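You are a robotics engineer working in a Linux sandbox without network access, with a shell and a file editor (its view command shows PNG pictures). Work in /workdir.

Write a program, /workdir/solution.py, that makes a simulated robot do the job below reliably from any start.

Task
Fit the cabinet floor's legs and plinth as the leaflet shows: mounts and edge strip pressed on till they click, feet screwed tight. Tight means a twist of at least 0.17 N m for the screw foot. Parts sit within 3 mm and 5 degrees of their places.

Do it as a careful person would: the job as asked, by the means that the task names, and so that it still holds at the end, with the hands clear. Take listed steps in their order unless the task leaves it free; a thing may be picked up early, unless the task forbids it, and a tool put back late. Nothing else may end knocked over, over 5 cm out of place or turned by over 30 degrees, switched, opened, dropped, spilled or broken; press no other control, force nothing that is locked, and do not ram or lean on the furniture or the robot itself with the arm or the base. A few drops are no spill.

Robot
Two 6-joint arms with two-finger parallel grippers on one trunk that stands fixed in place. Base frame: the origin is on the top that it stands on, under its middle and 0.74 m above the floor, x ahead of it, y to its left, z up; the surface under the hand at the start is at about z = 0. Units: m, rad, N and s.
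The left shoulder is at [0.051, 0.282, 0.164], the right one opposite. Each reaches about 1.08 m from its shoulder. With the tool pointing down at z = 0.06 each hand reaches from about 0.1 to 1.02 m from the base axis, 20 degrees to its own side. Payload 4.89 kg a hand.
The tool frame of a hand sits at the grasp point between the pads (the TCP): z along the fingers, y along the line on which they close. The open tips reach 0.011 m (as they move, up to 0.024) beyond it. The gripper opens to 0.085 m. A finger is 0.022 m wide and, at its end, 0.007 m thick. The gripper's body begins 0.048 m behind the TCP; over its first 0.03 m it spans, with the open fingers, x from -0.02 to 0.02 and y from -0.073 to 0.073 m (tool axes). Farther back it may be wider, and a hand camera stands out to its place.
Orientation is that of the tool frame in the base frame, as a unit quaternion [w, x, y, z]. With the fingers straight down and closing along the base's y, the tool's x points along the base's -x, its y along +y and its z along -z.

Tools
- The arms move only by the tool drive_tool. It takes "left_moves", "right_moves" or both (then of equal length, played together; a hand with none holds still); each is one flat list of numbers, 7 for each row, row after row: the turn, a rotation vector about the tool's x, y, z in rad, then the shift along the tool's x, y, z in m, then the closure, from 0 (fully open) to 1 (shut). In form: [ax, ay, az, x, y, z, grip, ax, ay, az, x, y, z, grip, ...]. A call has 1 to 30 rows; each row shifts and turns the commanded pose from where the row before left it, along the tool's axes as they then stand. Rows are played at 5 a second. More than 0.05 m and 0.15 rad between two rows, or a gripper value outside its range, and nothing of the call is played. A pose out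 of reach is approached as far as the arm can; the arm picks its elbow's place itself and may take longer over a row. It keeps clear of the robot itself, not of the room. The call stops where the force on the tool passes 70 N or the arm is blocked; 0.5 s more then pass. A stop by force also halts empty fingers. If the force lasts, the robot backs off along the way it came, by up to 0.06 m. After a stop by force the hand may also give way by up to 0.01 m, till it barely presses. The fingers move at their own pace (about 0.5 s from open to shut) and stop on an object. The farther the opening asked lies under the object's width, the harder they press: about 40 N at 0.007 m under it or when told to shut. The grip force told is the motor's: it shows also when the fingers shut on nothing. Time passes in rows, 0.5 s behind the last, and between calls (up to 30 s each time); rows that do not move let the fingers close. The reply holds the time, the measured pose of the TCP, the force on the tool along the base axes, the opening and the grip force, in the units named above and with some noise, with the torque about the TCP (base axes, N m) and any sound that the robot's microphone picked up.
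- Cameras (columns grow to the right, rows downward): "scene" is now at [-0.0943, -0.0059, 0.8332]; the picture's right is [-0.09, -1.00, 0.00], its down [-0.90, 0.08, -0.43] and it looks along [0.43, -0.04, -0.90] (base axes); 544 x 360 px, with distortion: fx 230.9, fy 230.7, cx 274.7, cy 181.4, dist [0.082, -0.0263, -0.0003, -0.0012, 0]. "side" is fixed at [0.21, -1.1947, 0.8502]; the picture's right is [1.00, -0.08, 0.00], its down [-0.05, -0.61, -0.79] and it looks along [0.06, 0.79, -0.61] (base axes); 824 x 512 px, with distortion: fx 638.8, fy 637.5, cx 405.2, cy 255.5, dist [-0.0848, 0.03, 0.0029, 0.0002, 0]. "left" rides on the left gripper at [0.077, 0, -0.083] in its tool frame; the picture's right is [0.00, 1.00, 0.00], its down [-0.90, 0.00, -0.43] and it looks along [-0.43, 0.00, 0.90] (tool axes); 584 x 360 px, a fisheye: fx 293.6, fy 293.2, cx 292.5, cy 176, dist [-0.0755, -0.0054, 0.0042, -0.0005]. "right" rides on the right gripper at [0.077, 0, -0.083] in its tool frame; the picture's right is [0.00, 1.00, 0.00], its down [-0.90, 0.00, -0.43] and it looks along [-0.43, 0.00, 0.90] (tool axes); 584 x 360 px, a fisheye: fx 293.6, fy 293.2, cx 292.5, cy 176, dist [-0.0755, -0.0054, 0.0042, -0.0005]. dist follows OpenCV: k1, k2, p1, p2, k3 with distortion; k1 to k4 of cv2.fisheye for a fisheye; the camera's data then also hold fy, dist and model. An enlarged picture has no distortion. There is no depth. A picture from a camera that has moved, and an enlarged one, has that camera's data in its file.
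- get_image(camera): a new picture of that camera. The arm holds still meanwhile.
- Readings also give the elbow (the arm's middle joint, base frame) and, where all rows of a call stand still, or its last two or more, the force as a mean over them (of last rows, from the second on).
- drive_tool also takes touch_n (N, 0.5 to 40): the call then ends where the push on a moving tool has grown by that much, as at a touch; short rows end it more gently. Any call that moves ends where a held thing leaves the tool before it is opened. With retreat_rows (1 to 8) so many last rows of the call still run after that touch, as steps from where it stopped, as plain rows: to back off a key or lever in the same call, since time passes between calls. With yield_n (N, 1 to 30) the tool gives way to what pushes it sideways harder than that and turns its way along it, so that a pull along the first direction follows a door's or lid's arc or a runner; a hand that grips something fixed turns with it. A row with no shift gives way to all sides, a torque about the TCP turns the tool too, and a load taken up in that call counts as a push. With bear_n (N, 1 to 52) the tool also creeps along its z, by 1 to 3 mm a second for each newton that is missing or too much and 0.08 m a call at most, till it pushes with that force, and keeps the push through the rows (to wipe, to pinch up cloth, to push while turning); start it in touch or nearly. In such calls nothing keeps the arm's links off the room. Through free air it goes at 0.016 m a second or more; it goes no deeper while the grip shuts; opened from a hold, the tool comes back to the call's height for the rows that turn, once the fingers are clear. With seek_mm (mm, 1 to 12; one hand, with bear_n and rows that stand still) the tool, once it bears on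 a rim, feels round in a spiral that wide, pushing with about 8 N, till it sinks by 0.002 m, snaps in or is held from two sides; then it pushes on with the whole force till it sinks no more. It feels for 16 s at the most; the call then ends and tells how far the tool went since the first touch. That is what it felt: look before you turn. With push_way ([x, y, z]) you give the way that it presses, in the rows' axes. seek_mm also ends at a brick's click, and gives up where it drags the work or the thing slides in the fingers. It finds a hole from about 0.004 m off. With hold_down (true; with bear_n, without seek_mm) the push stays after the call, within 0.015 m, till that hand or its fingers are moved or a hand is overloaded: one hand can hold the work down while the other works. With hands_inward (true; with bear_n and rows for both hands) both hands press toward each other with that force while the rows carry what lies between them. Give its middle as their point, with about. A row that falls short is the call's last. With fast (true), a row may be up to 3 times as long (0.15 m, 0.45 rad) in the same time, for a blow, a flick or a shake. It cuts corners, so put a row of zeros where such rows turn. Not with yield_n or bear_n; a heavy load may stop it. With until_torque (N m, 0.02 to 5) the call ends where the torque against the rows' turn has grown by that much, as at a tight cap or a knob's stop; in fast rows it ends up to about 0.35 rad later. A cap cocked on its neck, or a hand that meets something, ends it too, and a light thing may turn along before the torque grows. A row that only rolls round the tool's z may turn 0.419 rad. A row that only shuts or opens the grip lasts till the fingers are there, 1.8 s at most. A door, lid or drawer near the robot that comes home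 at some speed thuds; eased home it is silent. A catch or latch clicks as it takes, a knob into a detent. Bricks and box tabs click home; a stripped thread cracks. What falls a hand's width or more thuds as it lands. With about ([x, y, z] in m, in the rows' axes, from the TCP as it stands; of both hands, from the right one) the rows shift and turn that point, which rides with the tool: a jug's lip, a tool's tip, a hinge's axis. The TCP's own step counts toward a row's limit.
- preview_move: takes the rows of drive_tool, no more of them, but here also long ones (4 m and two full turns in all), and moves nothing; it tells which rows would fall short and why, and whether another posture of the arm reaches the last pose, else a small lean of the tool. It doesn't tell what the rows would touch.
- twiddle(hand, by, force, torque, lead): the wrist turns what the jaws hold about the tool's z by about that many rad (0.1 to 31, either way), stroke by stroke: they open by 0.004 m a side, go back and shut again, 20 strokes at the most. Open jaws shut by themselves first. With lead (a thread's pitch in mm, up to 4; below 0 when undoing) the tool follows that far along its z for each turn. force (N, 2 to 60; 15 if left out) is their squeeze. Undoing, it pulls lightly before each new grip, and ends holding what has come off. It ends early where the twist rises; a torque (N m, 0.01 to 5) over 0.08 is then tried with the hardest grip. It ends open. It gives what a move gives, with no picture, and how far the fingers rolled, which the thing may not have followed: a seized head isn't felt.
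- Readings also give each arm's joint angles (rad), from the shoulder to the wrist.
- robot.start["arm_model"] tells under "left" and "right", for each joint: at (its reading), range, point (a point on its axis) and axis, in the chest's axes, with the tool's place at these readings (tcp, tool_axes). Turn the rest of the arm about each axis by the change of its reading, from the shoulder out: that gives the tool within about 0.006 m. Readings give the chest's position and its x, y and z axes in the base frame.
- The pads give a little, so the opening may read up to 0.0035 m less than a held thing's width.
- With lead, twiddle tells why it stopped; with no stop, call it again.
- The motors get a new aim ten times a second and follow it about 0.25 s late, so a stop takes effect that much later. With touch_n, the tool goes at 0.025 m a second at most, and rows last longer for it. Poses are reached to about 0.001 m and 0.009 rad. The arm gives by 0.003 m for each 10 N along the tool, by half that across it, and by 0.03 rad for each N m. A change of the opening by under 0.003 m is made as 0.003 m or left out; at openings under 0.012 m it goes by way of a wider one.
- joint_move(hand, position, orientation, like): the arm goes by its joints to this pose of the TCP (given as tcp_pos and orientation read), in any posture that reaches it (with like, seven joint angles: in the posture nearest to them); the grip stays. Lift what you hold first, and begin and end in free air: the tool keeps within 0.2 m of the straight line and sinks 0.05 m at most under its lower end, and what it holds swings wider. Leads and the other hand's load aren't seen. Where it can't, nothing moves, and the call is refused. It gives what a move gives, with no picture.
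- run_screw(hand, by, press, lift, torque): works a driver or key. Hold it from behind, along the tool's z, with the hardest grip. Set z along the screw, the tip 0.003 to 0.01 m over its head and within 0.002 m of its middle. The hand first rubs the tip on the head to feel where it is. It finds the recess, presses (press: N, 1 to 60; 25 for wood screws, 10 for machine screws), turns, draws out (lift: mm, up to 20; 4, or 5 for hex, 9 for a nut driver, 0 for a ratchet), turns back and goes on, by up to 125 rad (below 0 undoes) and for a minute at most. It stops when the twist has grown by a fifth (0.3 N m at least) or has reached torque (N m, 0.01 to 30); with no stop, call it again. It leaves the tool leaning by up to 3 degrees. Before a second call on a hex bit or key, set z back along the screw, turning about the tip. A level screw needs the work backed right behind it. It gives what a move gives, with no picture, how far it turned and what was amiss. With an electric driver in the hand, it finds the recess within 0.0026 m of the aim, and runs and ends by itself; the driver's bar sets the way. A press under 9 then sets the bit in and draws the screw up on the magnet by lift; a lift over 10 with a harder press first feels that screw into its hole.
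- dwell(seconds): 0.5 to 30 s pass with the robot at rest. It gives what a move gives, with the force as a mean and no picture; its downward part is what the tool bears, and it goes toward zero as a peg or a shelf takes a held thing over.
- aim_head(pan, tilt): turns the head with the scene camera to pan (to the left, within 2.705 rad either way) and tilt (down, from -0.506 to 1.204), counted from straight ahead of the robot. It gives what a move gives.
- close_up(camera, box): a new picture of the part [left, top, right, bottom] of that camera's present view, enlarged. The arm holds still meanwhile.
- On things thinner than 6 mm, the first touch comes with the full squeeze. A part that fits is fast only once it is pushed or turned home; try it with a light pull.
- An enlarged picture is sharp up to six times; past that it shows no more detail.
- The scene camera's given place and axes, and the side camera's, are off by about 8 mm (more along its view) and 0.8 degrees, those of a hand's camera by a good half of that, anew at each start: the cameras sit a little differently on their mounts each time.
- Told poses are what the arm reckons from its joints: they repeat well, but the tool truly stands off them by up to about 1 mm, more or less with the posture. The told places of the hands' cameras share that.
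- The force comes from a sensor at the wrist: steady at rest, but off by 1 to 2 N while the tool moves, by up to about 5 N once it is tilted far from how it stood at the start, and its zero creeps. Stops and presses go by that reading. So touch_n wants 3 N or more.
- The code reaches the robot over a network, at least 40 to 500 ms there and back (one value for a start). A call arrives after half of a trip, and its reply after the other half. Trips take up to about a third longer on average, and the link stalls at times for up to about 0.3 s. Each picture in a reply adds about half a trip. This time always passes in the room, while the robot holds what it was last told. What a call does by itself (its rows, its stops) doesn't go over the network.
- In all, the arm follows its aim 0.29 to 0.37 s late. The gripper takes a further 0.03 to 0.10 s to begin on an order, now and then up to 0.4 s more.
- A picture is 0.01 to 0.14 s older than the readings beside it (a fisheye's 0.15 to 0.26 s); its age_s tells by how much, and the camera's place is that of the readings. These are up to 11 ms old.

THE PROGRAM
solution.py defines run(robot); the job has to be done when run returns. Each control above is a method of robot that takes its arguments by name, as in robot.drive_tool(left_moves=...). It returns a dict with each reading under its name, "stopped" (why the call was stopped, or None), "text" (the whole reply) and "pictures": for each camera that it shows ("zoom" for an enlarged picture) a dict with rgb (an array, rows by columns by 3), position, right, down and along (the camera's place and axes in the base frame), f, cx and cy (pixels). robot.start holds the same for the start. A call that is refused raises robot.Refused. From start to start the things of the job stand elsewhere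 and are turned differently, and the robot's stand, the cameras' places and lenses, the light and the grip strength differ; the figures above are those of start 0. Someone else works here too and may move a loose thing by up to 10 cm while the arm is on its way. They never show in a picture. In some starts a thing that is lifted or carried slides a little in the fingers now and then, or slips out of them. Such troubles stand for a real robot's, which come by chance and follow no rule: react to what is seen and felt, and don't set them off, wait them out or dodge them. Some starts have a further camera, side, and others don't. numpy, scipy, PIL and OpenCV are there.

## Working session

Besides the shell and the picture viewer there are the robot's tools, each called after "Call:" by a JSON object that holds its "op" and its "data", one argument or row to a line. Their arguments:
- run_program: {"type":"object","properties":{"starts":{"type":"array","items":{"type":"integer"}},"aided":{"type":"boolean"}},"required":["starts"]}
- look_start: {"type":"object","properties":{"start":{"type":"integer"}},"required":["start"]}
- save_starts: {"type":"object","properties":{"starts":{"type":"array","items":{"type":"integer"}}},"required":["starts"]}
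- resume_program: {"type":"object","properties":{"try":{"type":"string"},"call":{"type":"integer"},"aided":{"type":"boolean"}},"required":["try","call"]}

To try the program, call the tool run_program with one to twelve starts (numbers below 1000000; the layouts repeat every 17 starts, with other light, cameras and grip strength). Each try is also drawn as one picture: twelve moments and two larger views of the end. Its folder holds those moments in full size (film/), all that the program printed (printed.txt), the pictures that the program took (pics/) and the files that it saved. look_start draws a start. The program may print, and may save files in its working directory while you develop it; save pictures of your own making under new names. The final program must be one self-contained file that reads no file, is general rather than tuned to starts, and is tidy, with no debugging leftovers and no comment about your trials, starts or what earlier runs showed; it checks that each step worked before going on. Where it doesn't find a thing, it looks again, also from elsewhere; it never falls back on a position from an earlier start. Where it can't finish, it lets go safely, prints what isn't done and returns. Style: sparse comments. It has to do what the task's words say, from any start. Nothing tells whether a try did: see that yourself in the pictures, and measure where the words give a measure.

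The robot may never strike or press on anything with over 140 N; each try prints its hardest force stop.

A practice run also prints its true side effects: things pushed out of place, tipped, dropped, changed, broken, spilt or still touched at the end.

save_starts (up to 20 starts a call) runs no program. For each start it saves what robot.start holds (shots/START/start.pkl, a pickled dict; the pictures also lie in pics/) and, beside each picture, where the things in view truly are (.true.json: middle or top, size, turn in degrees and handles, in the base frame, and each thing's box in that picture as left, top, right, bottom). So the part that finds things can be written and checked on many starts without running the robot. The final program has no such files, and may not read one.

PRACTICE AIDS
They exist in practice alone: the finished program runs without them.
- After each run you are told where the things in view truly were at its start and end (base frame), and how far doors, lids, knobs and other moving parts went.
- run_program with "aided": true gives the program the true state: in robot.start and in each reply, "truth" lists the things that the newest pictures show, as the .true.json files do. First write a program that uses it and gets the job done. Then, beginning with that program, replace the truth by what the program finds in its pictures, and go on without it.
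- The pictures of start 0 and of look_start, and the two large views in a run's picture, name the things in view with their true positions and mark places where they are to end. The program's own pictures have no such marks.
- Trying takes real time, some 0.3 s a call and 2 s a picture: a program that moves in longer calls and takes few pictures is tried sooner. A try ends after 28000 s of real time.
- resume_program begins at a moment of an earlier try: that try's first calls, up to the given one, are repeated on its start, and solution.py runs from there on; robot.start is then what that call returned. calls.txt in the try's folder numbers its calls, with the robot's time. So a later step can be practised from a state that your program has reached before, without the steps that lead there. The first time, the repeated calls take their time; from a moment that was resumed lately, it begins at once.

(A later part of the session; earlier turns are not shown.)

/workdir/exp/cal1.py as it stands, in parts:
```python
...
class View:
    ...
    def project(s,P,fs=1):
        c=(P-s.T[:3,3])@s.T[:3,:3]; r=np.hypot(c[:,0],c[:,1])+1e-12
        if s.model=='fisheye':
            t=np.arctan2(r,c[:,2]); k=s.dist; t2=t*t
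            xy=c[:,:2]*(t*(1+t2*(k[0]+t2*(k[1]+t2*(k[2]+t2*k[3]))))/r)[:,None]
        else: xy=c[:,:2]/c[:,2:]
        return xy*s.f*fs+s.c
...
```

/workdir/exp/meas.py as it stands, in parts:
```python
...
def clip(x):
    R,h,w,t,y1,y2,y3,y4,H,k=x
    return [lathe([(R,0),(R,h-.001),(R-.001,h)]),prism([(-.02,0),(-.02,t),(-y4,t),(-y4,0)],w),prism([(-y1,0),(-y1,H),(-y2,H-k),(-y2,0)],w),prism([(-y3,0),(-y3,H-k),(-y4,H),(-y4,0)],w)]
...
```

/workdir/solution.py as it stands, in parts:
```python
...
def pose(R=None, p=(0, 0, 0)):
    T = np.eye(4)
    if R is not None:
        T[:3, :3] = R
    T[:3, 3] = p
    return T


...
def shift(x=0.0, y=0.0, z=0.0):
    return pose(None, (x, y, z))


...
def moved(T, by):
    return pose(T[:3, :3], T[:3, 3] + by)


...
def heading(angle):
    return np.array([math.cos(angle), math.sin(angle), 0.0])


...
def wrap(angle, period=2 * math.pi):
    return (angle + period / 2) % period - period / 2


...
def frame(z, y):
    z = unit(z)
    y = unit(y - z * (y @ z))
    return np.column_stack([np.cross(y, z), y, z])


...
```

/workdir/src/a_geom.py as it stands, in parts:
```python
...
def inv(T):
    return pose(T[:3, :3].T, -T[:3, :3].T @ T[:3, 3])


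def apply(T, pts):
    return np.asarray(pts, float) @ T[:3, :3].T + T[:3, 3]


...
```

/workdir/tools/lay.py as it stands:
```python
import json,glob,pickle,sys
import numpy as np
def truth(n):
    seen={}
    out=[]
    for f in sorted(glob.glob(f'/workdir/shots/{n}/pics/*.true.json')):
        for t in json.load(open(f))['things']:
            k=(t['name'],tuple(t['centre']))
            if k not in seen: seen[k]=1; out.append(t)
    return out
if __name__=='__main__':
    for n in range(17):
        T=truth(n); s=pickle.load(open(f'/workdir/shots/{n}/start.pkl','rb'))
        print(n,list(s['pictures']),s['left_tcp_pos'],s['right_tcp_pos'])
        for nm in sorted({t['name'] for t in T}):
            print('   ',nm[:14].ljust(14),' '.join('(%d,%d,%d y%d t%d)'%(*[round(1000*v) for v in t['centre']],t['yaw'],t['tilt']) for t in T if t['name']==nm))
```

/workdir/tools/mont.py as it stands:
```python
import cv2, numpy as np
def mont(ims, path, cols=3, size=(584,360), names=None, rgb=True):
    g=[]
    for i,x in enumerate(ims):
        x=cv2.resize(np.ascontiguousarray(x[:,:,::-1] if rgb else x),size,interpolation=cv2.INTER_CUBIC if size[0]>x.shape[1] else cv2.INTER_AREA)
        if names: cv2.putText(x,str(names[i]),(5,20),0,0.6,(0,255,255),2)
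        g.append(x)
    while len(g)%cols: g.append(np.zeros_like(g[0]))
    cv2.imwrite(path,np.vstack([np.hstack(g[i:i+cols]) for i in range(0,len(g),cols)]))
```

View /workdir/v/side12.png

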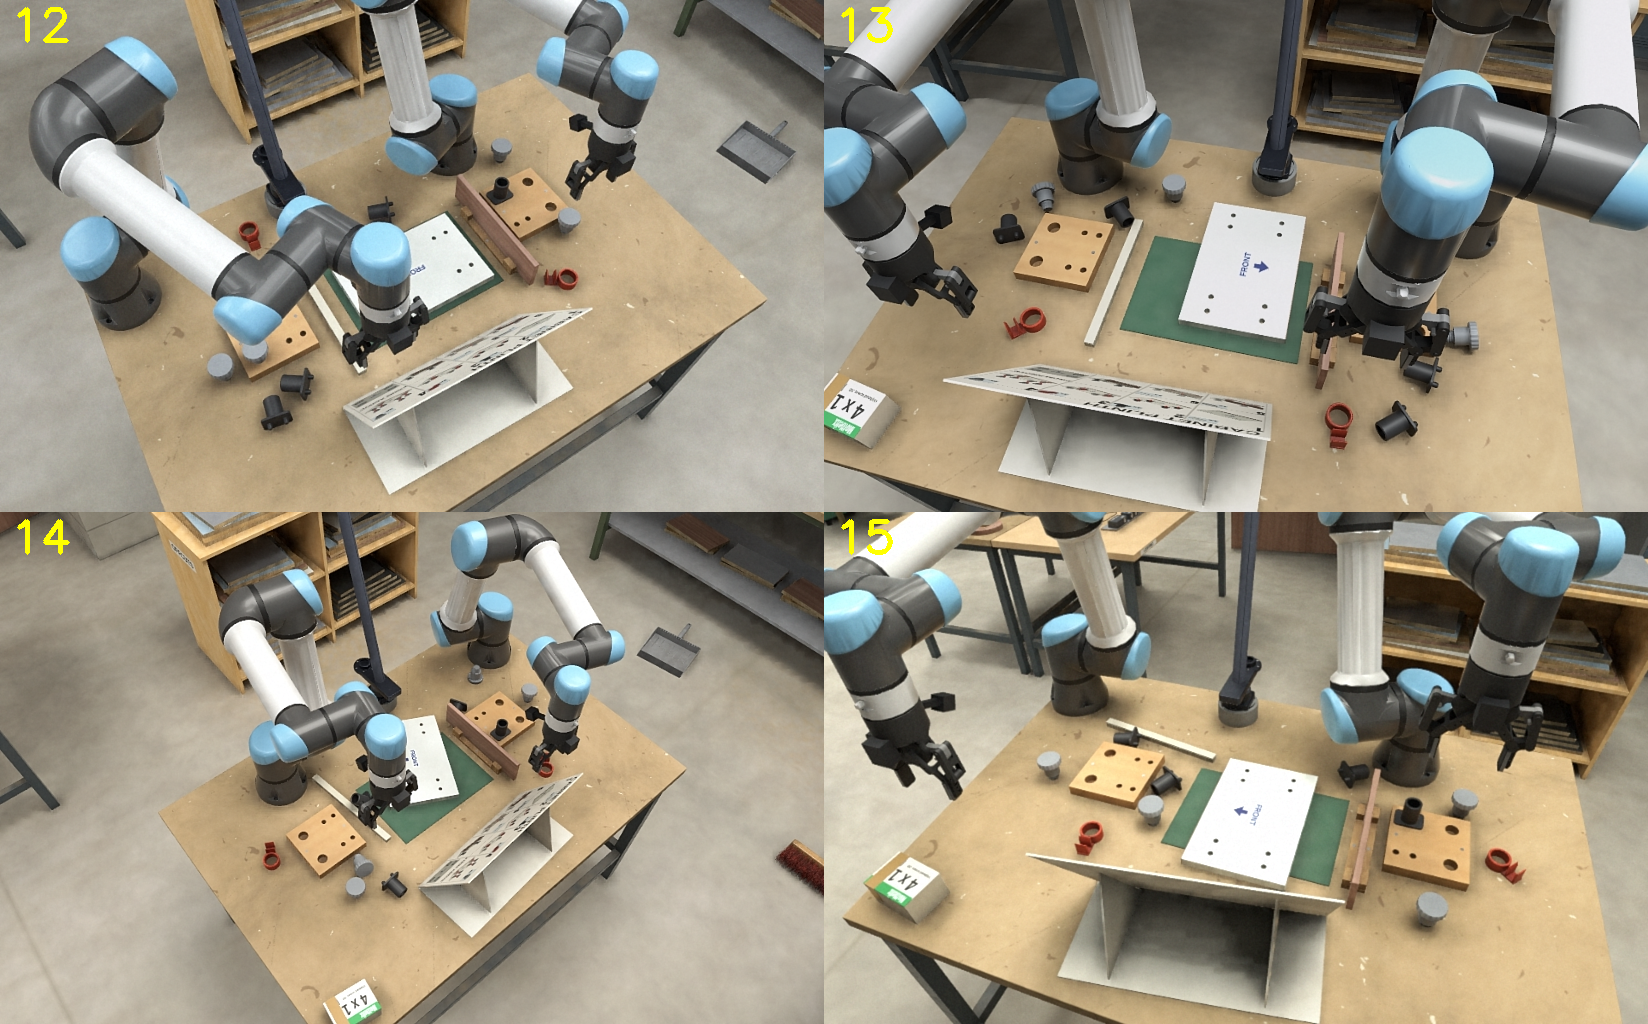

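```bash
cd /workdir; python - <<'E'
import pickle,numpy as np
np.set_printoptions(precision=4,suppress=True,linewidth=160)
for n in (0,5):
    s=pickle.load(open(f'shots/{n}/start.pkl','rb'))
    print([k for k in s])
    for side in ('left','right'):
        m=s['arm_model'][side]
        print(side,{k:v for k,v in m.items() if k!='joints'})
        for j in m.get('joints',[]): print('  ',j)
    print(s['chest position'], s['left_joint angles'])
    print({k:v for k,v in s['pictures']['left'].items() if k!='rgb'})
for n in range(17):
    s=pickle.load(open(f'shots/{n}/start.pkl','rb')); m=s['arm_model']['left']
    print(n,s['chest position'],m['joints'][0]['point'],s['left_joint angles'],s['right_joint angles'],s['pictures']['scene']['position'],s['pictures']['left']['f'],s['pictures']['left']['rgb'].shape)
E
```

```text
['stopped', 'text', 'time', 'left_tcp_pos', 'left_orientation', 'left_force', 'left_torque', 'left_finger_gap', 'left_grip_force', 'left_joint angles', 'left_elbow', 'right_tcp_pos', 'right_orientation', 'right_force', 'right_torque', 'right_finger_gap', 'right_grip_force', 'right_joint angles', 'right_elbow', 'chest position', 'chest axes', 'head pan, tilt', 'pictures', 'arm_model']
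left {'at': [0.06789, 0.30037, 0.0, 1.47079, 1.77099, 1.5708, 0.06772], 'range': [[-2.96706, 2.96706], [-1.65806, 1.95477], [0.0, 0.0], [0.03491, 2.86234], [-1.15192, 4.76475], [-2.96706, 2.96706], [-3.05433, 3.05433]], 'point': [[0.06, 0.42, 0.0], [0.0506, 0.2823, 0.0], [0.0506, 0.2823, 0.0], [0.185, 0.4045, 0.406], [0.5682, 0.3784, 0.328], [0.5596, 0.2517, 0.328], [0.6594, 0.2449, 0.228]], 'axis': [[0.0, 0.0, -1.0], [0.0679, 0.9977, 0.0], [0.0, 0.0, 0.0], [0.0679, 0.9977, 0.0], [-0.0679, -0.9977, 0.0], [0.9977, -0.0679, -0.0001], [0.0001, 0.0, 1.0]], 'slides': [False, False, False, False, False, False, False], 'tcp': [0.6593, 0.2449, 0.086], 'tool_axes': [[-1.0, 0.0003, 0.0001], [0.0003, 1.0, 0.0], [-0.0001, 0.0, -1.0]]}
right {'at': [0.00646, 0.25499, 0.0, 1.47411, 1.7284, 1.56957, 0.00611], 'range': [[-2.96706, 2.96706], [-1.65806, 1.95477], [0.0, 0.0], [0.03491, 2.86234], [-1.15192, 4.76475], [-2.96706, 2.96706], [-3.05433, 3.05433]], 'point': [[0.06, -0.42, 0.0], [0.0591, -0.282, 0.0], [0.0591, -0.282, 0.0], [0.1672, -0.4123, 0.4113], [0.5543, -0.4098, 0.3495], [0.5534, -0.2828, 0.3495], [0.6534, -0.2821, 0.2494]], 'axis': [[0.0, 0.0, 1.0], [-0.0064, 1.0, 0.0], [0.0, 0.0, 0.0], [-0.0064, 1.0, 0.0], [0.0064, -1.0, 0.0], [-1.0, -0.0064, 0.0006], [-0.0006, 0.0012, -1.0]], 'slides': [False, False, False, False, False, False, False], 'tcp': [0.6533, -0.2819, 0.1074], 'tool_axes': [[-1.0, -0.0003, 0.0006], [-0.0003, 1.0, 0.0012], [-0.0006, 0.0012, -1.0]]}
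[-0.0001, 0.0002, 0.164] [0.068, 0.3, 0.0, 1.471, 1.772, 1.571, 0.068]
{'position': array([0.5829, 0.2456, 0.3337]), 'right': array([ 0.0011,  1.    , -0.0002]), 'down': array([ 0.9029, -0.001 ,  0.4301]), 'along': array([ 0.4301, -0.0007, -0.9029]), 'f': 293.6, 'cx': 292.5, 'cy': 176.0, 'fy': 293.2, 'dist': array([-0.0755, -0.0054,  0.0042, -0.0005]), 'model': 'fisheye', 'age_s': 0.202}
['stopped', 'text', 'time', 'left_tcp_pos', 'left_orientation', 'left_force', 'left_torque', 'left_finger_gap', 'left_grip_force', 'left_joint angles', 'left_elbow', 'right_tcp_pos', 'right_orientation', 'right_force', 'right_torque', 'right_finger_gap', 'right_grip_force', 'right_joint angles', 'right_elbow', 'chest position', 'chest axes', 'head pan, tilt', 'pictures', 'arm_model']
left {'at': [0.14678, -0.02269, 0.0, 1.59645, 1.57359, 1.57045, 0.14661], 'range': [[-2.96706, 2.96706], [-1.65806, 1.95477], [0.0, 0.0], [0.03491, 2.86234], [-1.15192, 4.76475], [-2.96706, 2.96706], [-3.05433, 3.05433]], 'point': [[0.06, 0.42, 0.0], [0.0398, 0.2835, 0.0], [0.0398, 0.2835, 0.0], [0.0494, 0.4145, 0.4249], [0.4372, 0.3571, 0.4238], [0.4187, 0.2315, 0.4238], [0.5176, 0.2169, 0.3237]], 'axis': [[0.0, 0.0, -1.0], [0.1463, 0.9892, 0.0], [0.0, 0.0, 0.0], [0.1463, 0.9892, 0.0], [-0.1463, -0.9892, 0.0], [0.9892, -0.1463, -0.0002], [0.0003, 0.0004, 1.0]], 'slides': [False, False, False, False, False, False, False], 'tcp': [0.5175, 0.2168, 0.1817], 'tool_axes': [[-1.0, 0.0002, 0.0003], [0.0002, 1.0, -0.0004], [-0.0003, -0.0004, -1.0]]}
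right {'at': [0.19705, 0.15341, 0.0, 1.40132, 1.55439, 1.57062, 0.19705], 'range': [[-2.96706, 2.96706], [-1.65806, 1.95477], [0.0, 0.0], [0.03491, 2.86234], [-1.15192, 4.76475], [-2.96706, 2.96706], [-3.05433, 3.05433]], 'point': [[0.06, -0.42, 0.0], [0.033, -0.2847, 0.0], [0.033, -0.2847, 0.0], [0.1223, -0.4004, 0.42], [0.5067, -0.3237, 0.4264], [0.4818, -0.1991, 0.4264], [0.5798, -0.1795, 0.3263]], 'axis': [[0.0, 0.0, 1.0], [-0.1958, 0.9806, 0.0], [0.0, 0.0, 0.0], [-0.1958, 0.9806, 0.0], [0.1958, -0.9806, 0.0], [-0.9806, -0.1958, 0.0003], [-0.0003, 0.0002, -1.0]], 'slides': [False, False, False, False, False, False, False], 'tcp': [0.5798, -0.1795, 0.1843], 'tool_axes': [[-1.0, -0.0001, 0.0003], [-0.0001, 1.0, 0.0002], [-0.0003, 0.0002, -1.0]]}
[0.0001, -0.0, 0.1641] [0.147, -0.023, 0.0, 1.597, 1.574, 1.571, 0.147]
{'position': array([0.4409, 0.218 , 0.4295]), 'right': array([ 0.0012,  1.    , -0.0011]), 'down': array([ 0.9028, -0.0006,  0.4302]), 'along': array([ 0.4302, -0.0015, -0.9028]), 'f': 293.6, 'cx': 292.5, 'cy': 176.0, 'fy': 293.2, 'dist': array([-0.0755, -0.0054,  0.0042, -0.0005]), 'model': 'fisheye', 'age_s': 0.201}Traceback (most recent call last):
  File "<stdin>", line 14, in <module>
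KeyError: 'joints'
```

```bash
cd /workdir; cat exp/e2.py; python - <<'E'
import pickle,sys; sys.path[:0]=['tools']
from mont import mont
d=pickle.load(open('runs/005_start0/e2.pkl','rb'))
print({k:(list(v) if isinstance(v,dict) else type(v)) for k,v in d.items()})
E
```

```text
def brief(r, side='right'):
    t=[l for l in r['text'].split('\n') if not l.startswith(('left' if side=='right' else 'right','chest','head',side+'_elbow',side+'_joint',side+' joints'))]
    print(' | '.join(t).replace(side+'_',''))
def run(robot):
    R, L = H(robot,'right'), H(robot,'left')
    out={}
    for h in (R,L): h.go(moved(h.T, Z*0.15))
    L.go(moved(L.T, [-0.25,0.15,0]))
    D=frame(-Z,Y)
    R.go(pose(D,(0.4,-0.1,0.3)))
    def lshot(name):
        out[name]=dict(L.pic(1.7),T=R.T,q=R.r['right_joint angles'],gap=R.r['right_finger_gap'])
    L.view((0.4,-0.1,0.38),0.42,lean=1.2,az=1.57+0.1,yaw=-1.57+0.1+math.pi/2)
    lshot('g0')
    R.go(pose(frame(-Z,X),(0.4,-0.1,0.3))); lshot('g1')
    for g in (0.4,0.6,1.0):
        brief(R.play([R.T]*4,grip=g)); lshot('g%.1f'%g); out['own%.1f'%g]=dict(R.pic(1),gap=R.r['right_finger_gap'])
    L.go(pose(D,(0.4,0.45,0.4)))
    M=pose(frame([0.1291,-0.9916,0.0051],Z),(0.3961,-0.2184,0.0316))
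    a=math.radians(50)
    zt=-(math.sin(a)*Z+math.cos(a)*Y)
    G=pose(frame(zt,X),(0,0,0.030))
    if (M@G)[2,0]<0: G=G@spin(math.pi)
    G=G@shift(z=-0.010)
    R.grip=0.35
    R.go(moved(M@G@shift(z=-0.06),Z*0.1)); R.go(M@G@shift(z=-0.06)); out['pre']=R.pic(1)
    brief(R.go(M@G)); brief(R.play([R.T]*4,grip=1.0)); out['held0']=R.pic(1)
    brief(R.go(moved(R.T,Z*0.08))); out['held1']=R.pic(1)
    P=flat_pose(0.2745,-0.0492,0.021,math.radians(-8.1))
    S=P@shift(0.105,-0.052,0)@spin(math.pi)
    brief(R.go(moved(S@G,Z*0.08))); brief(R.go(moved(S@G,Z*0.016))); out['above']=R.pic(1); out['abovez']=R.pic(2.5,(292,270))
    print('aim',(S@G)[:3,3])
    brief(R.play(line(R.T,moved(S@G,-Z*0.001),0.002),touch_n=5)); out['touch']=R.pic(2.5,(292,270))
    brief(R.play([R.T]*3))
    way=[float(v) for v in R.T[:3,:3].T@-Z]
    for f in (8,15,25,35):
        try: brief(R.play([R.T]*8,bear_n=f,push_way=way))
        except robot.Refused as e: print('refused',e)
    out['pushed']=R.pic(2.5,(292,270))
    brief(R.play([R.T]*4,grip=0.35)); brief(R.go(R.T@shift(z=-0.06))); out['after']=R.pic(2,(292,200))
    R.go(moved(R.T,Z*0.05)); R.grip=1.0
    R.go(pose(frame(-Z,P[:3,1]),S[:3,3]+Z*0.12)); 
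    brief(R.play(line(R.T,pose(frame(-Z,P[:3,1]),S[:3,3]+Z*0.07+P[:3,0]*0.008),0.004),touch_n=5))
    for f in (15,25,35,45):
        brief(R.play([R.T]*8,bear_n=f))
    R.go(moved(R.T,Z*0.1))
    pickle.dump(out, open('e2.pkl','wb'))
{'g0': ['position', 'right', 'down', 'along', 'f', 'cx', 'cy', 'age_s', 'rgb', 'T', 'q', 'gap'], 'g1': ['position', 'right', 'down', 'along', 'f', 'cx', 'cy', 'age_s', 'rgb', 'T', 'q', 'gap'], 'g0.4': ['position', 'right', 'down', 'along', 'f', 'cx', 'cy', 'age_s', 'rgb', 'T', 'q', 'gap'], 'own0.4': ['position', 'right', 'down', 'along', 'f', 'cx', 'cy', 'fy', 'dist', 'model', 'age_s', 'rgb', 'gap'], 'g0.6': ['position', 'right', 'down', 'along', 'f', 'cx', 'cy', 'age_s', 'rgb', 'T', 'q', 'gap'], 'own0.6': ['position', 'right', 'down', 'along', 'f', 'cx', 'cy', 'fy', 'dist', 'model', 'age_s', 'rgb', 'gap'], 'g1.0': ['position', 'right', 'down', 'along', 'f', 'cx', 'cy', 'age_s', 'rgb', 'T', 'q', 'gap'], 'own1.0': ['position', 'right', 'down', 'along', 'f', 'cx', 'cy', 'fy', 'dist', 'model', 'age_s', 'rgb', 'gap'], 'pre': ['position', 'right', 'down', 'along', 'f', 'cx', 'cy', 'fy', 'dist', 'model', 'age_s', 'rgb'], 'held0': ['position', 'right', 'down', 'along', 'f', 'cx', 'cy', 'fy', 'dist', 'model', 'age_s', 'rgb'], 'held1': ['position', 'right', 'down', 'along', 'f', 'cx', 'cy', 'fy', 'dist', 'model', 'age_s', 'rgb'], 'above': ['position', 'right', 'down', 'along', 'f', 'cx', 'cy', 'fy', 'dist', 'model', 'age_s', 'rgb'], 'abovez': ['position', 'right', 'down', 'along', 'f', 'cx', 'cy', 'age_s', 'rgb'], 'touch': ['position', 'right', 'down', 'along', 'f', 'cx', 'cy', 'age_s', 'rgb'], 'pushed': ['position', 'right', 'down', 'along', 'f', 'cx', 'cy', 'age_s', 'rgb'], 'after': ['position', 'right', 'down', 'along', 'f', 'cx', 'cy', 'age_s',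 'rgb']}
```

```bash
cd /workdir; python - <<'E'
import sys,pickle; sys.path[:0]=['tools','src','exp']
from cal1 import View
from a_geom import *
from mont import mont
d=pickle.load(open('runs/005_start0/e2.pkl','rb'))
ims=[]
for k in ('g0','g1','g0.6','g1.0'):
    v=View(d[k]); T=d[k]['T']; im=cv2.resize(np.clip(255*(v.rgb/255.)**0.6,0,255).astype(np.uint8),None,fx=3,fy=3,interpolation=cv2.INTER_CUBIC)
    c=inv(T)@v.T; ax=0 if abs(c[1,3])>abs(c[0,3]) else 1
    print(k,c[:3,3],d[k]['gap'])
    pts=[]
    for a in np.arange(-0.12,0.121,0.02):
        for z in np.arange(-0.24,0.041,0.02):
            p=np.zeros(3); p[ax]=a; p[2]=z; u=v.project(apply(T,[p]))[0]*3+1; pts.append(u)
            cv2.circle(im,(int(u[0]),int(u[1])),3,(255,0,0) if abs(a)<1e-6 or abs(z)<1e-6 else (0,255,0),-1)
    pts=np.array(pts); m=pts.mean(0).astype(int)
    ims.append(im[max(0,m[1]-560):m[1]+560,max(0,m[0]-480):m[0]+480])
mont(ims,'v/a.png',2,(800,933))
E
```

```text
g0 [ 0.035   0.3902 -0.2339] 0.0852
g1 [ 0.3903 -0.0362 -0.2336] 0.0852
g0.6 [ 0.3903 -0.0362 -0.2336] 0.034
g1.0 [ 0.3903 -0.0362 -0.2336] 0.0
```

View /workdir/v/a.png

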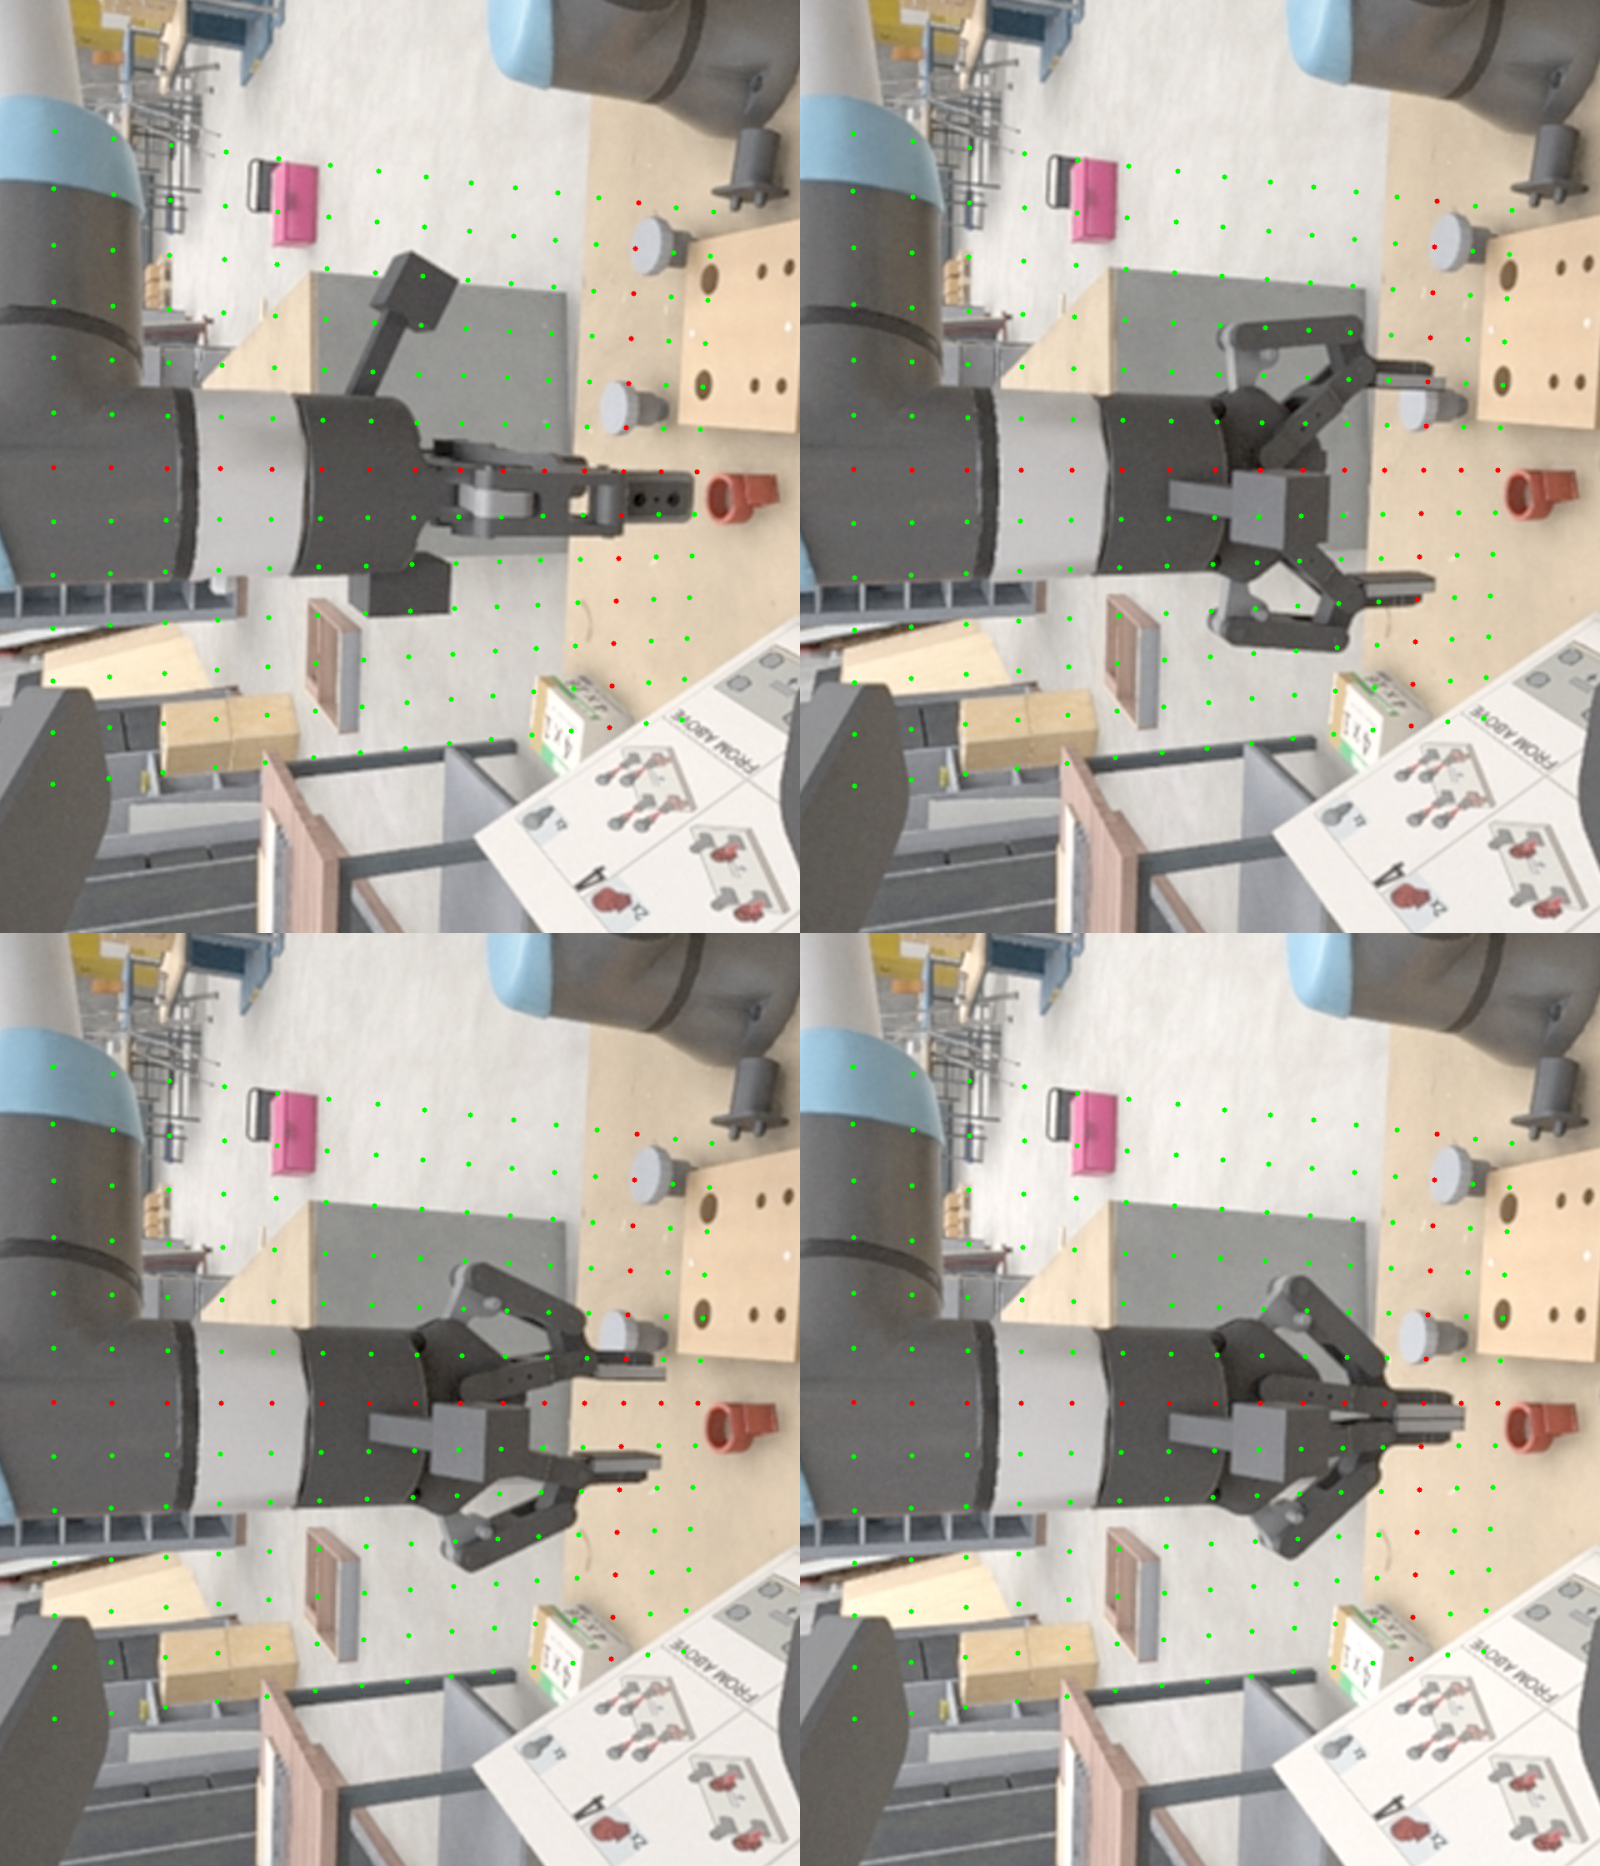

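```bash
cd /workdir
cat > src/b_solid.py <<'E'


# ---------------------------------------------------------------- solids and the kit's shapes

class Solid:
    """A box with rounded upright edges; a cylinder and a capsule are special cases."""

    def __init__(self, T, half, corner=0.0, grow=0.0, bevel=(0.0, 0.0)):
        self.T, self.half, self.corner, self.grow, self.bevel = T, np.array(half, float), corner, grow, bevel
        self.reach = np.abs(T[:3, :3]) @ self.half + grow

    def at(self, T, grow=0.0):
        return Solid(T @ self.T, self.half, self.corner, self.grow + grow, self.bevel)

    def distance(self, pts):
        d = np.abs((pts - self.T[:3, 3]) @ self.T[:3, :3]) - self.half
        x, y, z = d[..., 0] + self.corner, d[..., 1] + self.corner, d[..., 2]
        r = np.hypot(np.maximum(x, 0), np.maximum(y, 0)) + np.minimum(np.maximum(x, y), 0) - self.corner
        return np.hypot(np.maximum(r, 0), np.maximum(z, 0)) + np.minimum(np.maximum(r, z), 0) - self.grow

    def corners(self, n=32):
        a = (np.arange(n if self.corner else 4) + 0.5) * 2 * math.pi / (n if self.corner else 4)
        way = np.column_stack([np.cos(a), np.sin(a)])
        core, h = np.sign(way) * (self.half[:2] - self.corner), self.half[2]
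        levels = []
        for sign, bevel in zip((-1, 1), self.bevel):
            levels += [(self.corner - bevel, sign * h)] + [(self.corner, sign * (h - bevel))] * (bevel > 0)
        return apply(self.T, np.vstack([np.column_stack([core + r * way, np.full(len(a), z)]) for r, z in levels]))


def box(x, y, z, corner=0.0, bevel=(0.0, 0.0)):
    span = np.array([np.array([-s, s]) if np.isscalar(s) else s for s in (x, y, z)], float)
    return Solid(pose(None, span.mean(1)), np.abs(span[:, 1] - span[:, 0]) / 2, corner, bevel=bevel)


def cylinder(r, z, x=0.0, y=0.0, bevel=(0.0, 0.0)):
    return box((x - r, x + r), (y - r, y + r), z, r, bevel)


def capsule(a, b, r):
    along = np.subtract(b, a)
    R = frame(along, np.eye(3)[np.argmin(np.abs(along))])
    return Solid(pose(R, np.add(a, b) / 2), (0, 0, np.linalg.norm(along) / 2), grow=r)


def gaps(solids, pts, radii=0.0, most=0.05):
    """Distance of each ball from the nearest solid, capped at most."""
    shape = pts.shape[:-1]
    radii = np.broadcast_to(radii, shape).ravel()
    pts = pts.reshape(-1, 3)
    out = np.full(len(pts), most)
    x, y, z = np.ascontiguousarray(pts.T)
    span, low, high = radii + most, pts.min(0), pts.max(0)
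    widest = span.max()
    for s in solids:
        c, e = s.T[:3, 3], s.reach
        if (c - e - widest > high).any() or (c + e + widest < low).any():
            continue
        near = np.flatnonzero(np.abs(y - c[1]) < span + e[1])
        near = near[(np.abs(x[near] - c[0]) < span[near] + e[0]) & (np.abs(z[near] - c[2]) < span[near] + e[2])]
        if len(near):
            out[near] = np.minimum(out[near], s.distance(pts[near]) - radii[near])
    return out.reshape(shape)
E
cat > src/c_arm.py <<'E'


# ---------------------------------------------------------------- the arms

UPPER_ARM, FOREARM, SIDE_STEP, WRIST_LINK, TOOL_LENGTH = 0.425, 0.392, 0.134, 0.1, 0.242
FULL_GAP = 0.0852
CAMERA = pose(frame([-0.4297, 0, 0.903], np.array([-0.903, 0, -0.4297])), (0.077, 0, -0.083))


def tip_reach(gap):
    return 0.011 + math.sqrt(0.0575 ** 2 - (gap / 2 - 0.0057) ** 2) - 0.044


def hand_balls(gap):
    """Rows of x, y, z, radius and spare margin in the tool frame."""
    h, tip, swing = gap / 2, tip_reach(gap), 0.8 * (1 - gap / FULL_GAP)
    knuckle, heel = np.array([h + 0.0075, tip - 0.0445]), np.array([h + 0.0255, tip - 0.051])
    crank = np.array([0.0306, -0.0835]) + 0.0321 * heading(swing - 0.19)[:2]
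    finger = [(x, h + 0.004, tip - z, 0.004, 0) for x in (-0.007, 0, 0.007) for z in np.arange(0.004, 0.036, 0.0075)]
    finger += [(x, h + y, tip - 0.001, 0.001, 0) for x in (-0.01, 0.01) for y in (0.001, 0.006)]
    finger += [(x, h + 0.008, tip - z, 0.005, 0) for x in (-0.004, 0.004) for z in (0.014, 0.024, 0.033)]
    finger += [(x, *knuckle, 0.008, 0.001) for x in (-0.0115, 0, 0.0115)]
    finger += [(x, *(knuckle + heel) / 2, 0.007, 0.001) for x in (-0.007, 0.007)]
    finger += [(x, *heel + t * (crank - heel), 0.008, 0.002) for x in (-0.007, 0.007) for t in (0, 0.33, 0.67, 1)]
    finger += [(x, *knuckle + t * ((0.0132, -0.0775) - knuckle), 0.007, 0.001) for x in (-0.0125, 0.0125)
               for t in (0.25, 0.5)]
    finger += [(0, 0.022, -0.073, 0.022, 0.002), (-0.038, 0.01, -0.087, 0.018, 0.005),
               (-0.038, 0.01, -0.103, 0.018, 0.005)]
    body = [(0, 0, -0.07, 0.022, 0.002), (0, 0, -0.105, 0.04, 0.005), (0, 0, -0.14, 0.043, 0.005),
            (0.083, 0, -0.095, 0.024, 0.005), (0.052, 0, -0.108, 0.012, 0.005)]
    return np.vstack([finger, np.multiply(finger, (1, -1, 1, 1, 1)), body])


ROUGH_HAND = np.array([(0, 0, -0.14, 0.043), (0, 0, -0.1, 0.045), (0.083, 0, -0.095, 0.024), (-0.038, 0, -0.095, 0.026)]
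                      + [(0, s * y, z, r) for s in (-1, 1)
                         for y, z, r in ((0.05, -0.08, 0.025), (0.045, -0.045, 0.03), (0.028, 0.0, 0.03))])


class Arm:
    """Kinematics in the elbow-up, wrist-out posture; q holds the six moving joints."""

    def __init__(self, side, start):
        model = start["arm_model"][side]
        self.sign = 1 if side == "left" else -1
        self.shoulder = np.add(start["chest position"], model["point"][0])
        self.low, self.high = np.delete(np.array(model["range"]), 2, 0).T + [[0.09], [-0.09]]
        self.low[2], self.low[4], self.high[4] = 0.3, 0.35, math.pi - 0.35

    def links(self, q):
        """The tool poses and, from the base outward, the links as (one end, other end, radius)."""
        q = np.atleast_2d(q)
        out = np.column_stack([np.cos(q[:, 0]), -self.sign * np.sin(q[:, 0]), np.zeros(len(q))])
        inner = -self.sign * np.cross(Z, out)
        tipped = lambda a: np.sin(a)[:, None] * out + np.cos(a)[:, None] * Z
        pitch = q[:, 1] + q[:, 2] - q[:, 3]
        shoulder = self.shoulder + 0 * out
        elbow = shoulder + UPPER_ARM * tipped(q[:, 1])
        wrist = elbow + FOREARM * tipped(q[:, 1] + q[:, 2])
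        link = tipped(pitch + math.pi / 2)
        hub = wrist + SIDE_STEP * inner + WRIST_LINK * link
        z = np.cos(q[:, 4:5]) * inner - np.sin(q[:, 4:5]) * tipped(pitch)
        x = self.sign * np.sin(q[:, 5:6]) * np.cross(z, link) - np.cos(q[:, 5:6]) * link
        T = np.tile(np.eye(4), (len(q), 1, 1))
        T[:, :3] = np.stack([x, np.cross(z, x), z, hub + TOOL_LENGTH * z], -1)
        return T, [(shoulder - 0.13 * Z, shoulder + 0.012 * Z, 0.062),
                   (shoulder + 0.04 * inner, shoulder + 0.152 * inner, 0.062),
                   (shoulder + 0.138 * inner, elbow + 0.138 * inner, 0.052),
                   (elbow + 0.01 * inner, elbow + 0.15 * inner, 0.06),
                   (elbow + 0.007 * inner, wrist + 0.007 * inner, 0.043),
                   (wrist - 0.013 * inner, wrist + SIDE_STEP * inner, 0.043),
                   (hub - 0.11 * link, hub + 0.01 * link, 0.043),
                   (hub - 0.02 * z, hub + 0.08 * z, 0.043)]

    def tool(self, q):
        return self.links(q)[0][0]

    def solve(self, T):
        """Joint angles for tool poses; NaN where they are out of reach."""
        T = np.reshape(T, (-1, 4, 4))
        x, z = T[:, :3, 0], T[:, :3, 2]
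        hub = T[:, :3, 3] - TOOL_LENGTH * z - self.shoulder
        dot = lambda a, b: (a * b).sum(1)
        with np.errstate(invalid="ignore"):
            away = np.hypot(hub[:, 0], hub[:, 1])
            turn = wrap(np.arctan2(hub[:, 1], hub[:, 0]) + self.sign * np.arcsin(SIDE_STEP / away))
            out = np.column_stack([np.cos(turn), np.sin(turn), np.zeros(len(T))])
            swing = np.arccos(np.clip(dot(z, -self.sign * np.cross(Z, out)), -1, 1))
            pitch = np.arctan2(-dot(z, out), -z[:, 2])
            r, h = dot(hub, out) - WRIST_LINK * np.cos(pitch), hub[:, 2] + WRIST_LINK * np.sin(pitch)
            bend = np.arccos((r * r + h * h - UPPER_ARM ** 2 - FOREARM ** 2) / (2 * UPPER_ARM * FOREARM))
            lift = np.arctan2(r, h) - np.arctan2(FOREARM * np.sin(bend), UPPER_ARM + FOREARM * np.cos(bend))
            link = np.cos(pitch)[:, None] * out - np.sin(pitch)[:, None] * Z
            roll = np.arctan2(self.sign * dot(x, np.cross(z, link)), -dot(x, link))
            q = np.column_stack([-self.sign * turn, lift, bend, lift + bend - pitch, swing, roll])
            q[~((q >= self.low) & (q <= self.high)).all(1) | (away < 0.16)] = np.nan
        return q

    def body(self, q, hand=True):
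        T, links = self.links(q)
        solids = [capsule(a[0], b[0], r) for a, b, r in links]
        solids.append(cylinder(0.077, (0, 0.035), *self.shoulder[:2]))
        if hand:
            solids += [Solid(T[0] @ shift(*b[:3]), (0, 0, 0), grow=b[3]) for b in ROUGH_HAND]
        return solids

    def clearance(self, q, solids, balls, most=0.03):
        """Least free distance of arm and hand from the solids and from the arm itself, per posture."""
        q = np.atleast_2d(q)
        out = np.full(len(q), -1.0)
        ok = np.flatnonzero(~np.isnan(q).any(1))
        if not len(ok):
            return out
        T, links = self.links(q[ok])
        place = lambda b: b[:, :3] @ T[:, :3, :3].transpose(0, 2, 1) + T[:, None, :3, 3]
        beads = [a[:, None] + (b - a)[:, None] * np.linspace(0, 1, n)[:, None]
                 for (a, b, _), n in zip(links[1:], (3, 8, 3, 9, 4, 4, 3))]
        sizes = [np.full(b.shape[1], link[2]) for b, link in zip(beads, links[1:])]
        free = np.minimum(gaps(solids, place(balls), balls[:, 3] + balls[:, 4], most).min(1),
                          gaps(solids, np.hstack(beads), np.hstack(sizes) + 0.008, most).min(1))
        rough = np.vstack([ROUGH_HAND[:4], balls[balls[:, 3] > 0.0075][::2, :4], balls[balls[:, 3] < 0.002, :4]])
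        pts, radii = np.hstack([place(rough)] + beads[4:]), np.hstack([rough[:, 3]] + sizes[4:])
        for k, (a, b, r) in enumerate(links[:6]):
            n = len(radii) if k < 3 else len(rough)
            rel, along = pts[:, :n] - a[:, None], (b - a)[:, None]
            t = np.clip((rel * along).sum(-1) / (along * along).sum(-1), 0, 1)
            apartness = np.linalg.norm(rel - t[..., None] * along, axis=-1) - radii[:n] - r
            free = np.minimum(free, apartness.min(1) - 0.004)
        out[ok] = free
        return out

    def route(self, a, b, solids, balls, margin=0.02):
        """A list of postures from a to b whose straight joins are free, or None."""
        weight = np.array([1, 1, 0.8, 0.4, 0.4, 0.2])
        length = lambda p, q: np.linalg.norm((q - p) * weight, axis=-1)
        ends = np.minimum(self.clearance([a, b], solids, balls) - 0.003, margin)

        def free_part(p, q):
            way = p + (q - p) * np.linspace(0, 1, 2 + int(length(p, q) / 0.025))[1:, None]
            need = np.minimum(margin, np.minimum(ends[0] + 0.04 * length(a, way), ends[1] + 0.04 * length(b, way)))
            hit = np.flatnonzero(self.clearance(way, solids, balls) < need)
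            return way[:hit[0] if len(hit) else None], not len(hit)

        if free_part(a, b)[1]:
            return [a, b]
        rng = np.random.default_rng(0)
        trees = [[(a, None)], [(b, None)]]

        def grow(tree, aim):
            node = min(tree, key=lambda n: length(n[0], aim))
            way, whole = free_part(node[0], aim)
            if whole or len(way) > 3:
                tree.append((way[-1 if whole else -2], node))
            return whole

        def branch(node):
            return [node[0]] + branch(node[1]) if node else []

        for n in range(240):
            near = (a, b)[n % 2] + (b - a) * (0.5 - n % 2) * rng.uniform(0, 2) * (n > 5)
            aim = self.solve(moved(self.tool(near), Z * rng.uniform(0.05, 0.3)))[0]
            if n > 20 or np.isnan(aim[0]):
                aim = np.where(np.isnan(aim), near, aim) + rng.normal(size=6) * min(0.6, n / 100) / np.sqrt(weight)
            grow(trees[n % 2], np.clip(aim, self.low, self.high))
            if grow(trees[1 - n % 2], trees[n % 2][-1][0]):
                break
        else:
            return None
        path = branch(trees[0][-1])[::-1] + branch(trees[1][-1])[1:]
        for _ in range(25):
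            i, j = sorted(rng.integers(0, len(path) - 1, 2))
            p, q = (path[k] + (path[k + 1] - path[k]) * t for k, t in ((i, rng.random() ** 2), (j, rng.random() ** 0.5)))
            if i < j and free_part(p, q)[1]:
                path = path[:i + 1] + [p, q] + path[j + 1:]
        return path

    def trace(self, path, step=0.047, turn=0.14):
        """Tool poses, one a row, along a list of postures."""
        fine = np.vstack([p + (q - p) * np.linspace(0, 1, 2 + int(np.abs(q - p).max() / 0.01))[1:, None]
                          for p, q in zip([path[0]] + path, path)])
        T = self.links(fine)[0]
        moves = np.linalg.norm(np.diff(T[:, :3, 3], axis=0), axis=1) / step
        turns = np.arccos(np.clip(((T[1:, :3, :3] * T[:-1, :3, :3]).sum((1, 2)) - 1) / 2, -1, 1)) / turn
        used = np.r_[0, np.cumsum(np.max([moves, turns, np.abs(np.diff(fine, axis=0)).max(1) / 0.22], 0) + 1e-9)]
        marks = np.linspace(0, used[-1], 2 + int(used[-1]))[1:]
        return list(self.links(np.column_stack([np.interp(marks, used, c) for c in fine.T]))[0])
E
cat > tools/build.py <<'E'
import glob,sys
def source(extra=(), upto='zz'):
    files=[f for f in sorted(glob.glob('/workdir/src/*.py')) if f.split('/')[-1][0]<=upto]
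    return ''.join(open(f).read() for f in files+list(extra))
def load(upto='zz', extra=()):
    ns={}
    for f in [f for f in sorted(glob.glob('/workdir/src/*.py')) if f.split('/')[-1][0]<=upto]+list(extra):
        exec(compile(open(f).read(),f,'exec'),ns)
    return ns
if __name__=='__main__':
    upto=sys.argv[1] if len(sys.argv)>1 else 'zz'
    open('/workdir/solution.py','w').write(source(sys.argv[2:],upto))
E
python - <<'E'
import sys,pickle,time; sys.path[:0]=['tools']
import build; globals().update(build.load())
np.set_printoptions(precision=4,suppress=True,linewidth=160)
for n in range(0,17,4):
    s=pickle.load(open(f'shots/{n}/start.pkl','rb'))
    for side in ('left','right'):
        A=Arm(side,s); q=np.delete(s[side+'_joint angles'],2); T=A.tool(q)
        print(A.shoulder,T[:3,3]-s[side+'_tcp_pos'],A.solve(T)[0]-q, A.clearance(q,[],hand_balls(0.085)), T[:3,0])
d=pickle.load(open('runs/005_start0/e2.pkl','rb')); print(Arm('right',s).tool(np.delete(d['g1']['q'],2))-d['g1']['T'])
rng=np.random.default_rng(0); q=rng.uniform(A.low,A.high,(2000,6)); T=A.links(q)[0]; t=time.time(); q2=A.solve(T); print(time.time()-t,(abs(q2-q).max(1)<1e-6).mean(),np.isnan(q2[:,0]).mean())
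t=time.time(); c=A.clearance(q,Arm('left',s).body(np.zeros(6)+[0,0,1.5,1.5,1.5,0])+[box(2,2,(-0.1,0))],hand_balls(0.085)); print(time.time()-t,(c>0).mean())
E
grep -n "joint\|orient\|tcp_pos" runs/005_start0/printed.txt | head -3; tail -5 runs/005_start0/calls.txt
```

```text
[0.0599 0.4202 0.164 ] [-0.      0.0002  0.0002] [0. 0. 0. 0. 0. 0.] [0.03] [-1.    -0.    -0.001]
[ 0.0599 -0.4198  0.164 ] [-0.0006  0.0006 -0.0003] [ 0. -0.  0.  0.  0.  0.] [0.03] [-1.     0.     0.002]
[0.06   0.4201 0.164 ] [0.0001 0.     0.0003] [-0. -0.  0.  0.  0. -0.] [0.03] [-1.    -0.    -0.002]
[ 0.06   -0.4199  0.164 ] [-0.0001 -0.0002 -0.0001] [ 0. -0.  0. -0.  0.  0.] [0.03] [-1.      0.     -0.0004]
[0.06   0.4199 0.1638] [-0.0001  0.     -0.0003] [0. 0. 0. 0. 0. 0.] [0.03] [-1.  0. -0.]
[ 0.06   -0.4201  0.1638] [-0.0001  0.     -0.0002] [ 0. -0.  0.  0.  0.  0.] [0.03] [-1.  0.  0.]
[0.0601 0.42   0.1639] [0.0005 0.0001 0.0006] [0. 0. 0. 0. 0. 0.] [0.03] [-1.      0.     -0.0008]
[ 0.0601 -0.42    0.1639] [-0.0003  0.0008  0.0005] [ 0. -0.  0.  0.  0.  0.] [0.03] [-1.      0.     -0.0027]
[0.0597 0.4201 0.164 ] [-0.0006  0.      0.0001] [ 0.  0. -0.  0.  0.  0.] [0.03] [-1.     -0.003  -0.0038]
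[ 0.0597 -0.4199  0.164 ] [-0.0001  0.      0.0003] [ 0.  0. -0.  0.  0.  0.] [0.03] [-1.    -0.002  0.002]
[[ 0.001  -0.     -0.0016 -0.0007]
 [ 0.     -0.001  -0.0002 -0.0003]
 [-0.0002 -0.0016  0.     -0.0002]
 [ 0.      0.      0.      0.    ]]
0.0008511543273925781 0.6225 0.2865
0.08065533638000488 0.596
1:time: 18.9 | tcp_pos: [0.4002, -0.0997, 0.2998] | orientation: [-0.001, 0.706, 0.708, -0.001] | force: [0.6, 0.1, -0.7] | mean force: [0.64, 0.02, -0.52] | torque: [-0.01, 0.12, -0.01] | finger_gap: 0.0512 | grip_force: 0.1
2:time: 22.1 | tcp_pos: [0.4002, -0.0997, 0.2997] | orientation: [-0.001, 0.706, 0.708, -0.001] | force: [0.6, -0.1, -0.4] | mean force: [0.62, 0.01, -0.53] | torque: [0.01, 0.12, -0.01] | finger_gap: 0.034 | grip_force: 0.0
3:time: 25.3 | tcp_pos: [0.4002, -0.0997, 0.2997] | orientation: [-0.001, 0.706, 0.708, -0.001] | force: [0.6, 0.0, -0.6] | mean force: [0.62, 0.01, -0.53] | torque: [-0.01, 0.13, -0.01] | finger_gap: 0.0 | grip_force: 31.0
45 80.7 s drive_tool
46 83.3 s drive_tool
47 86.0 s drive_tool
48 88.7 s drive_tool
49 90.3 s drive_tool
```

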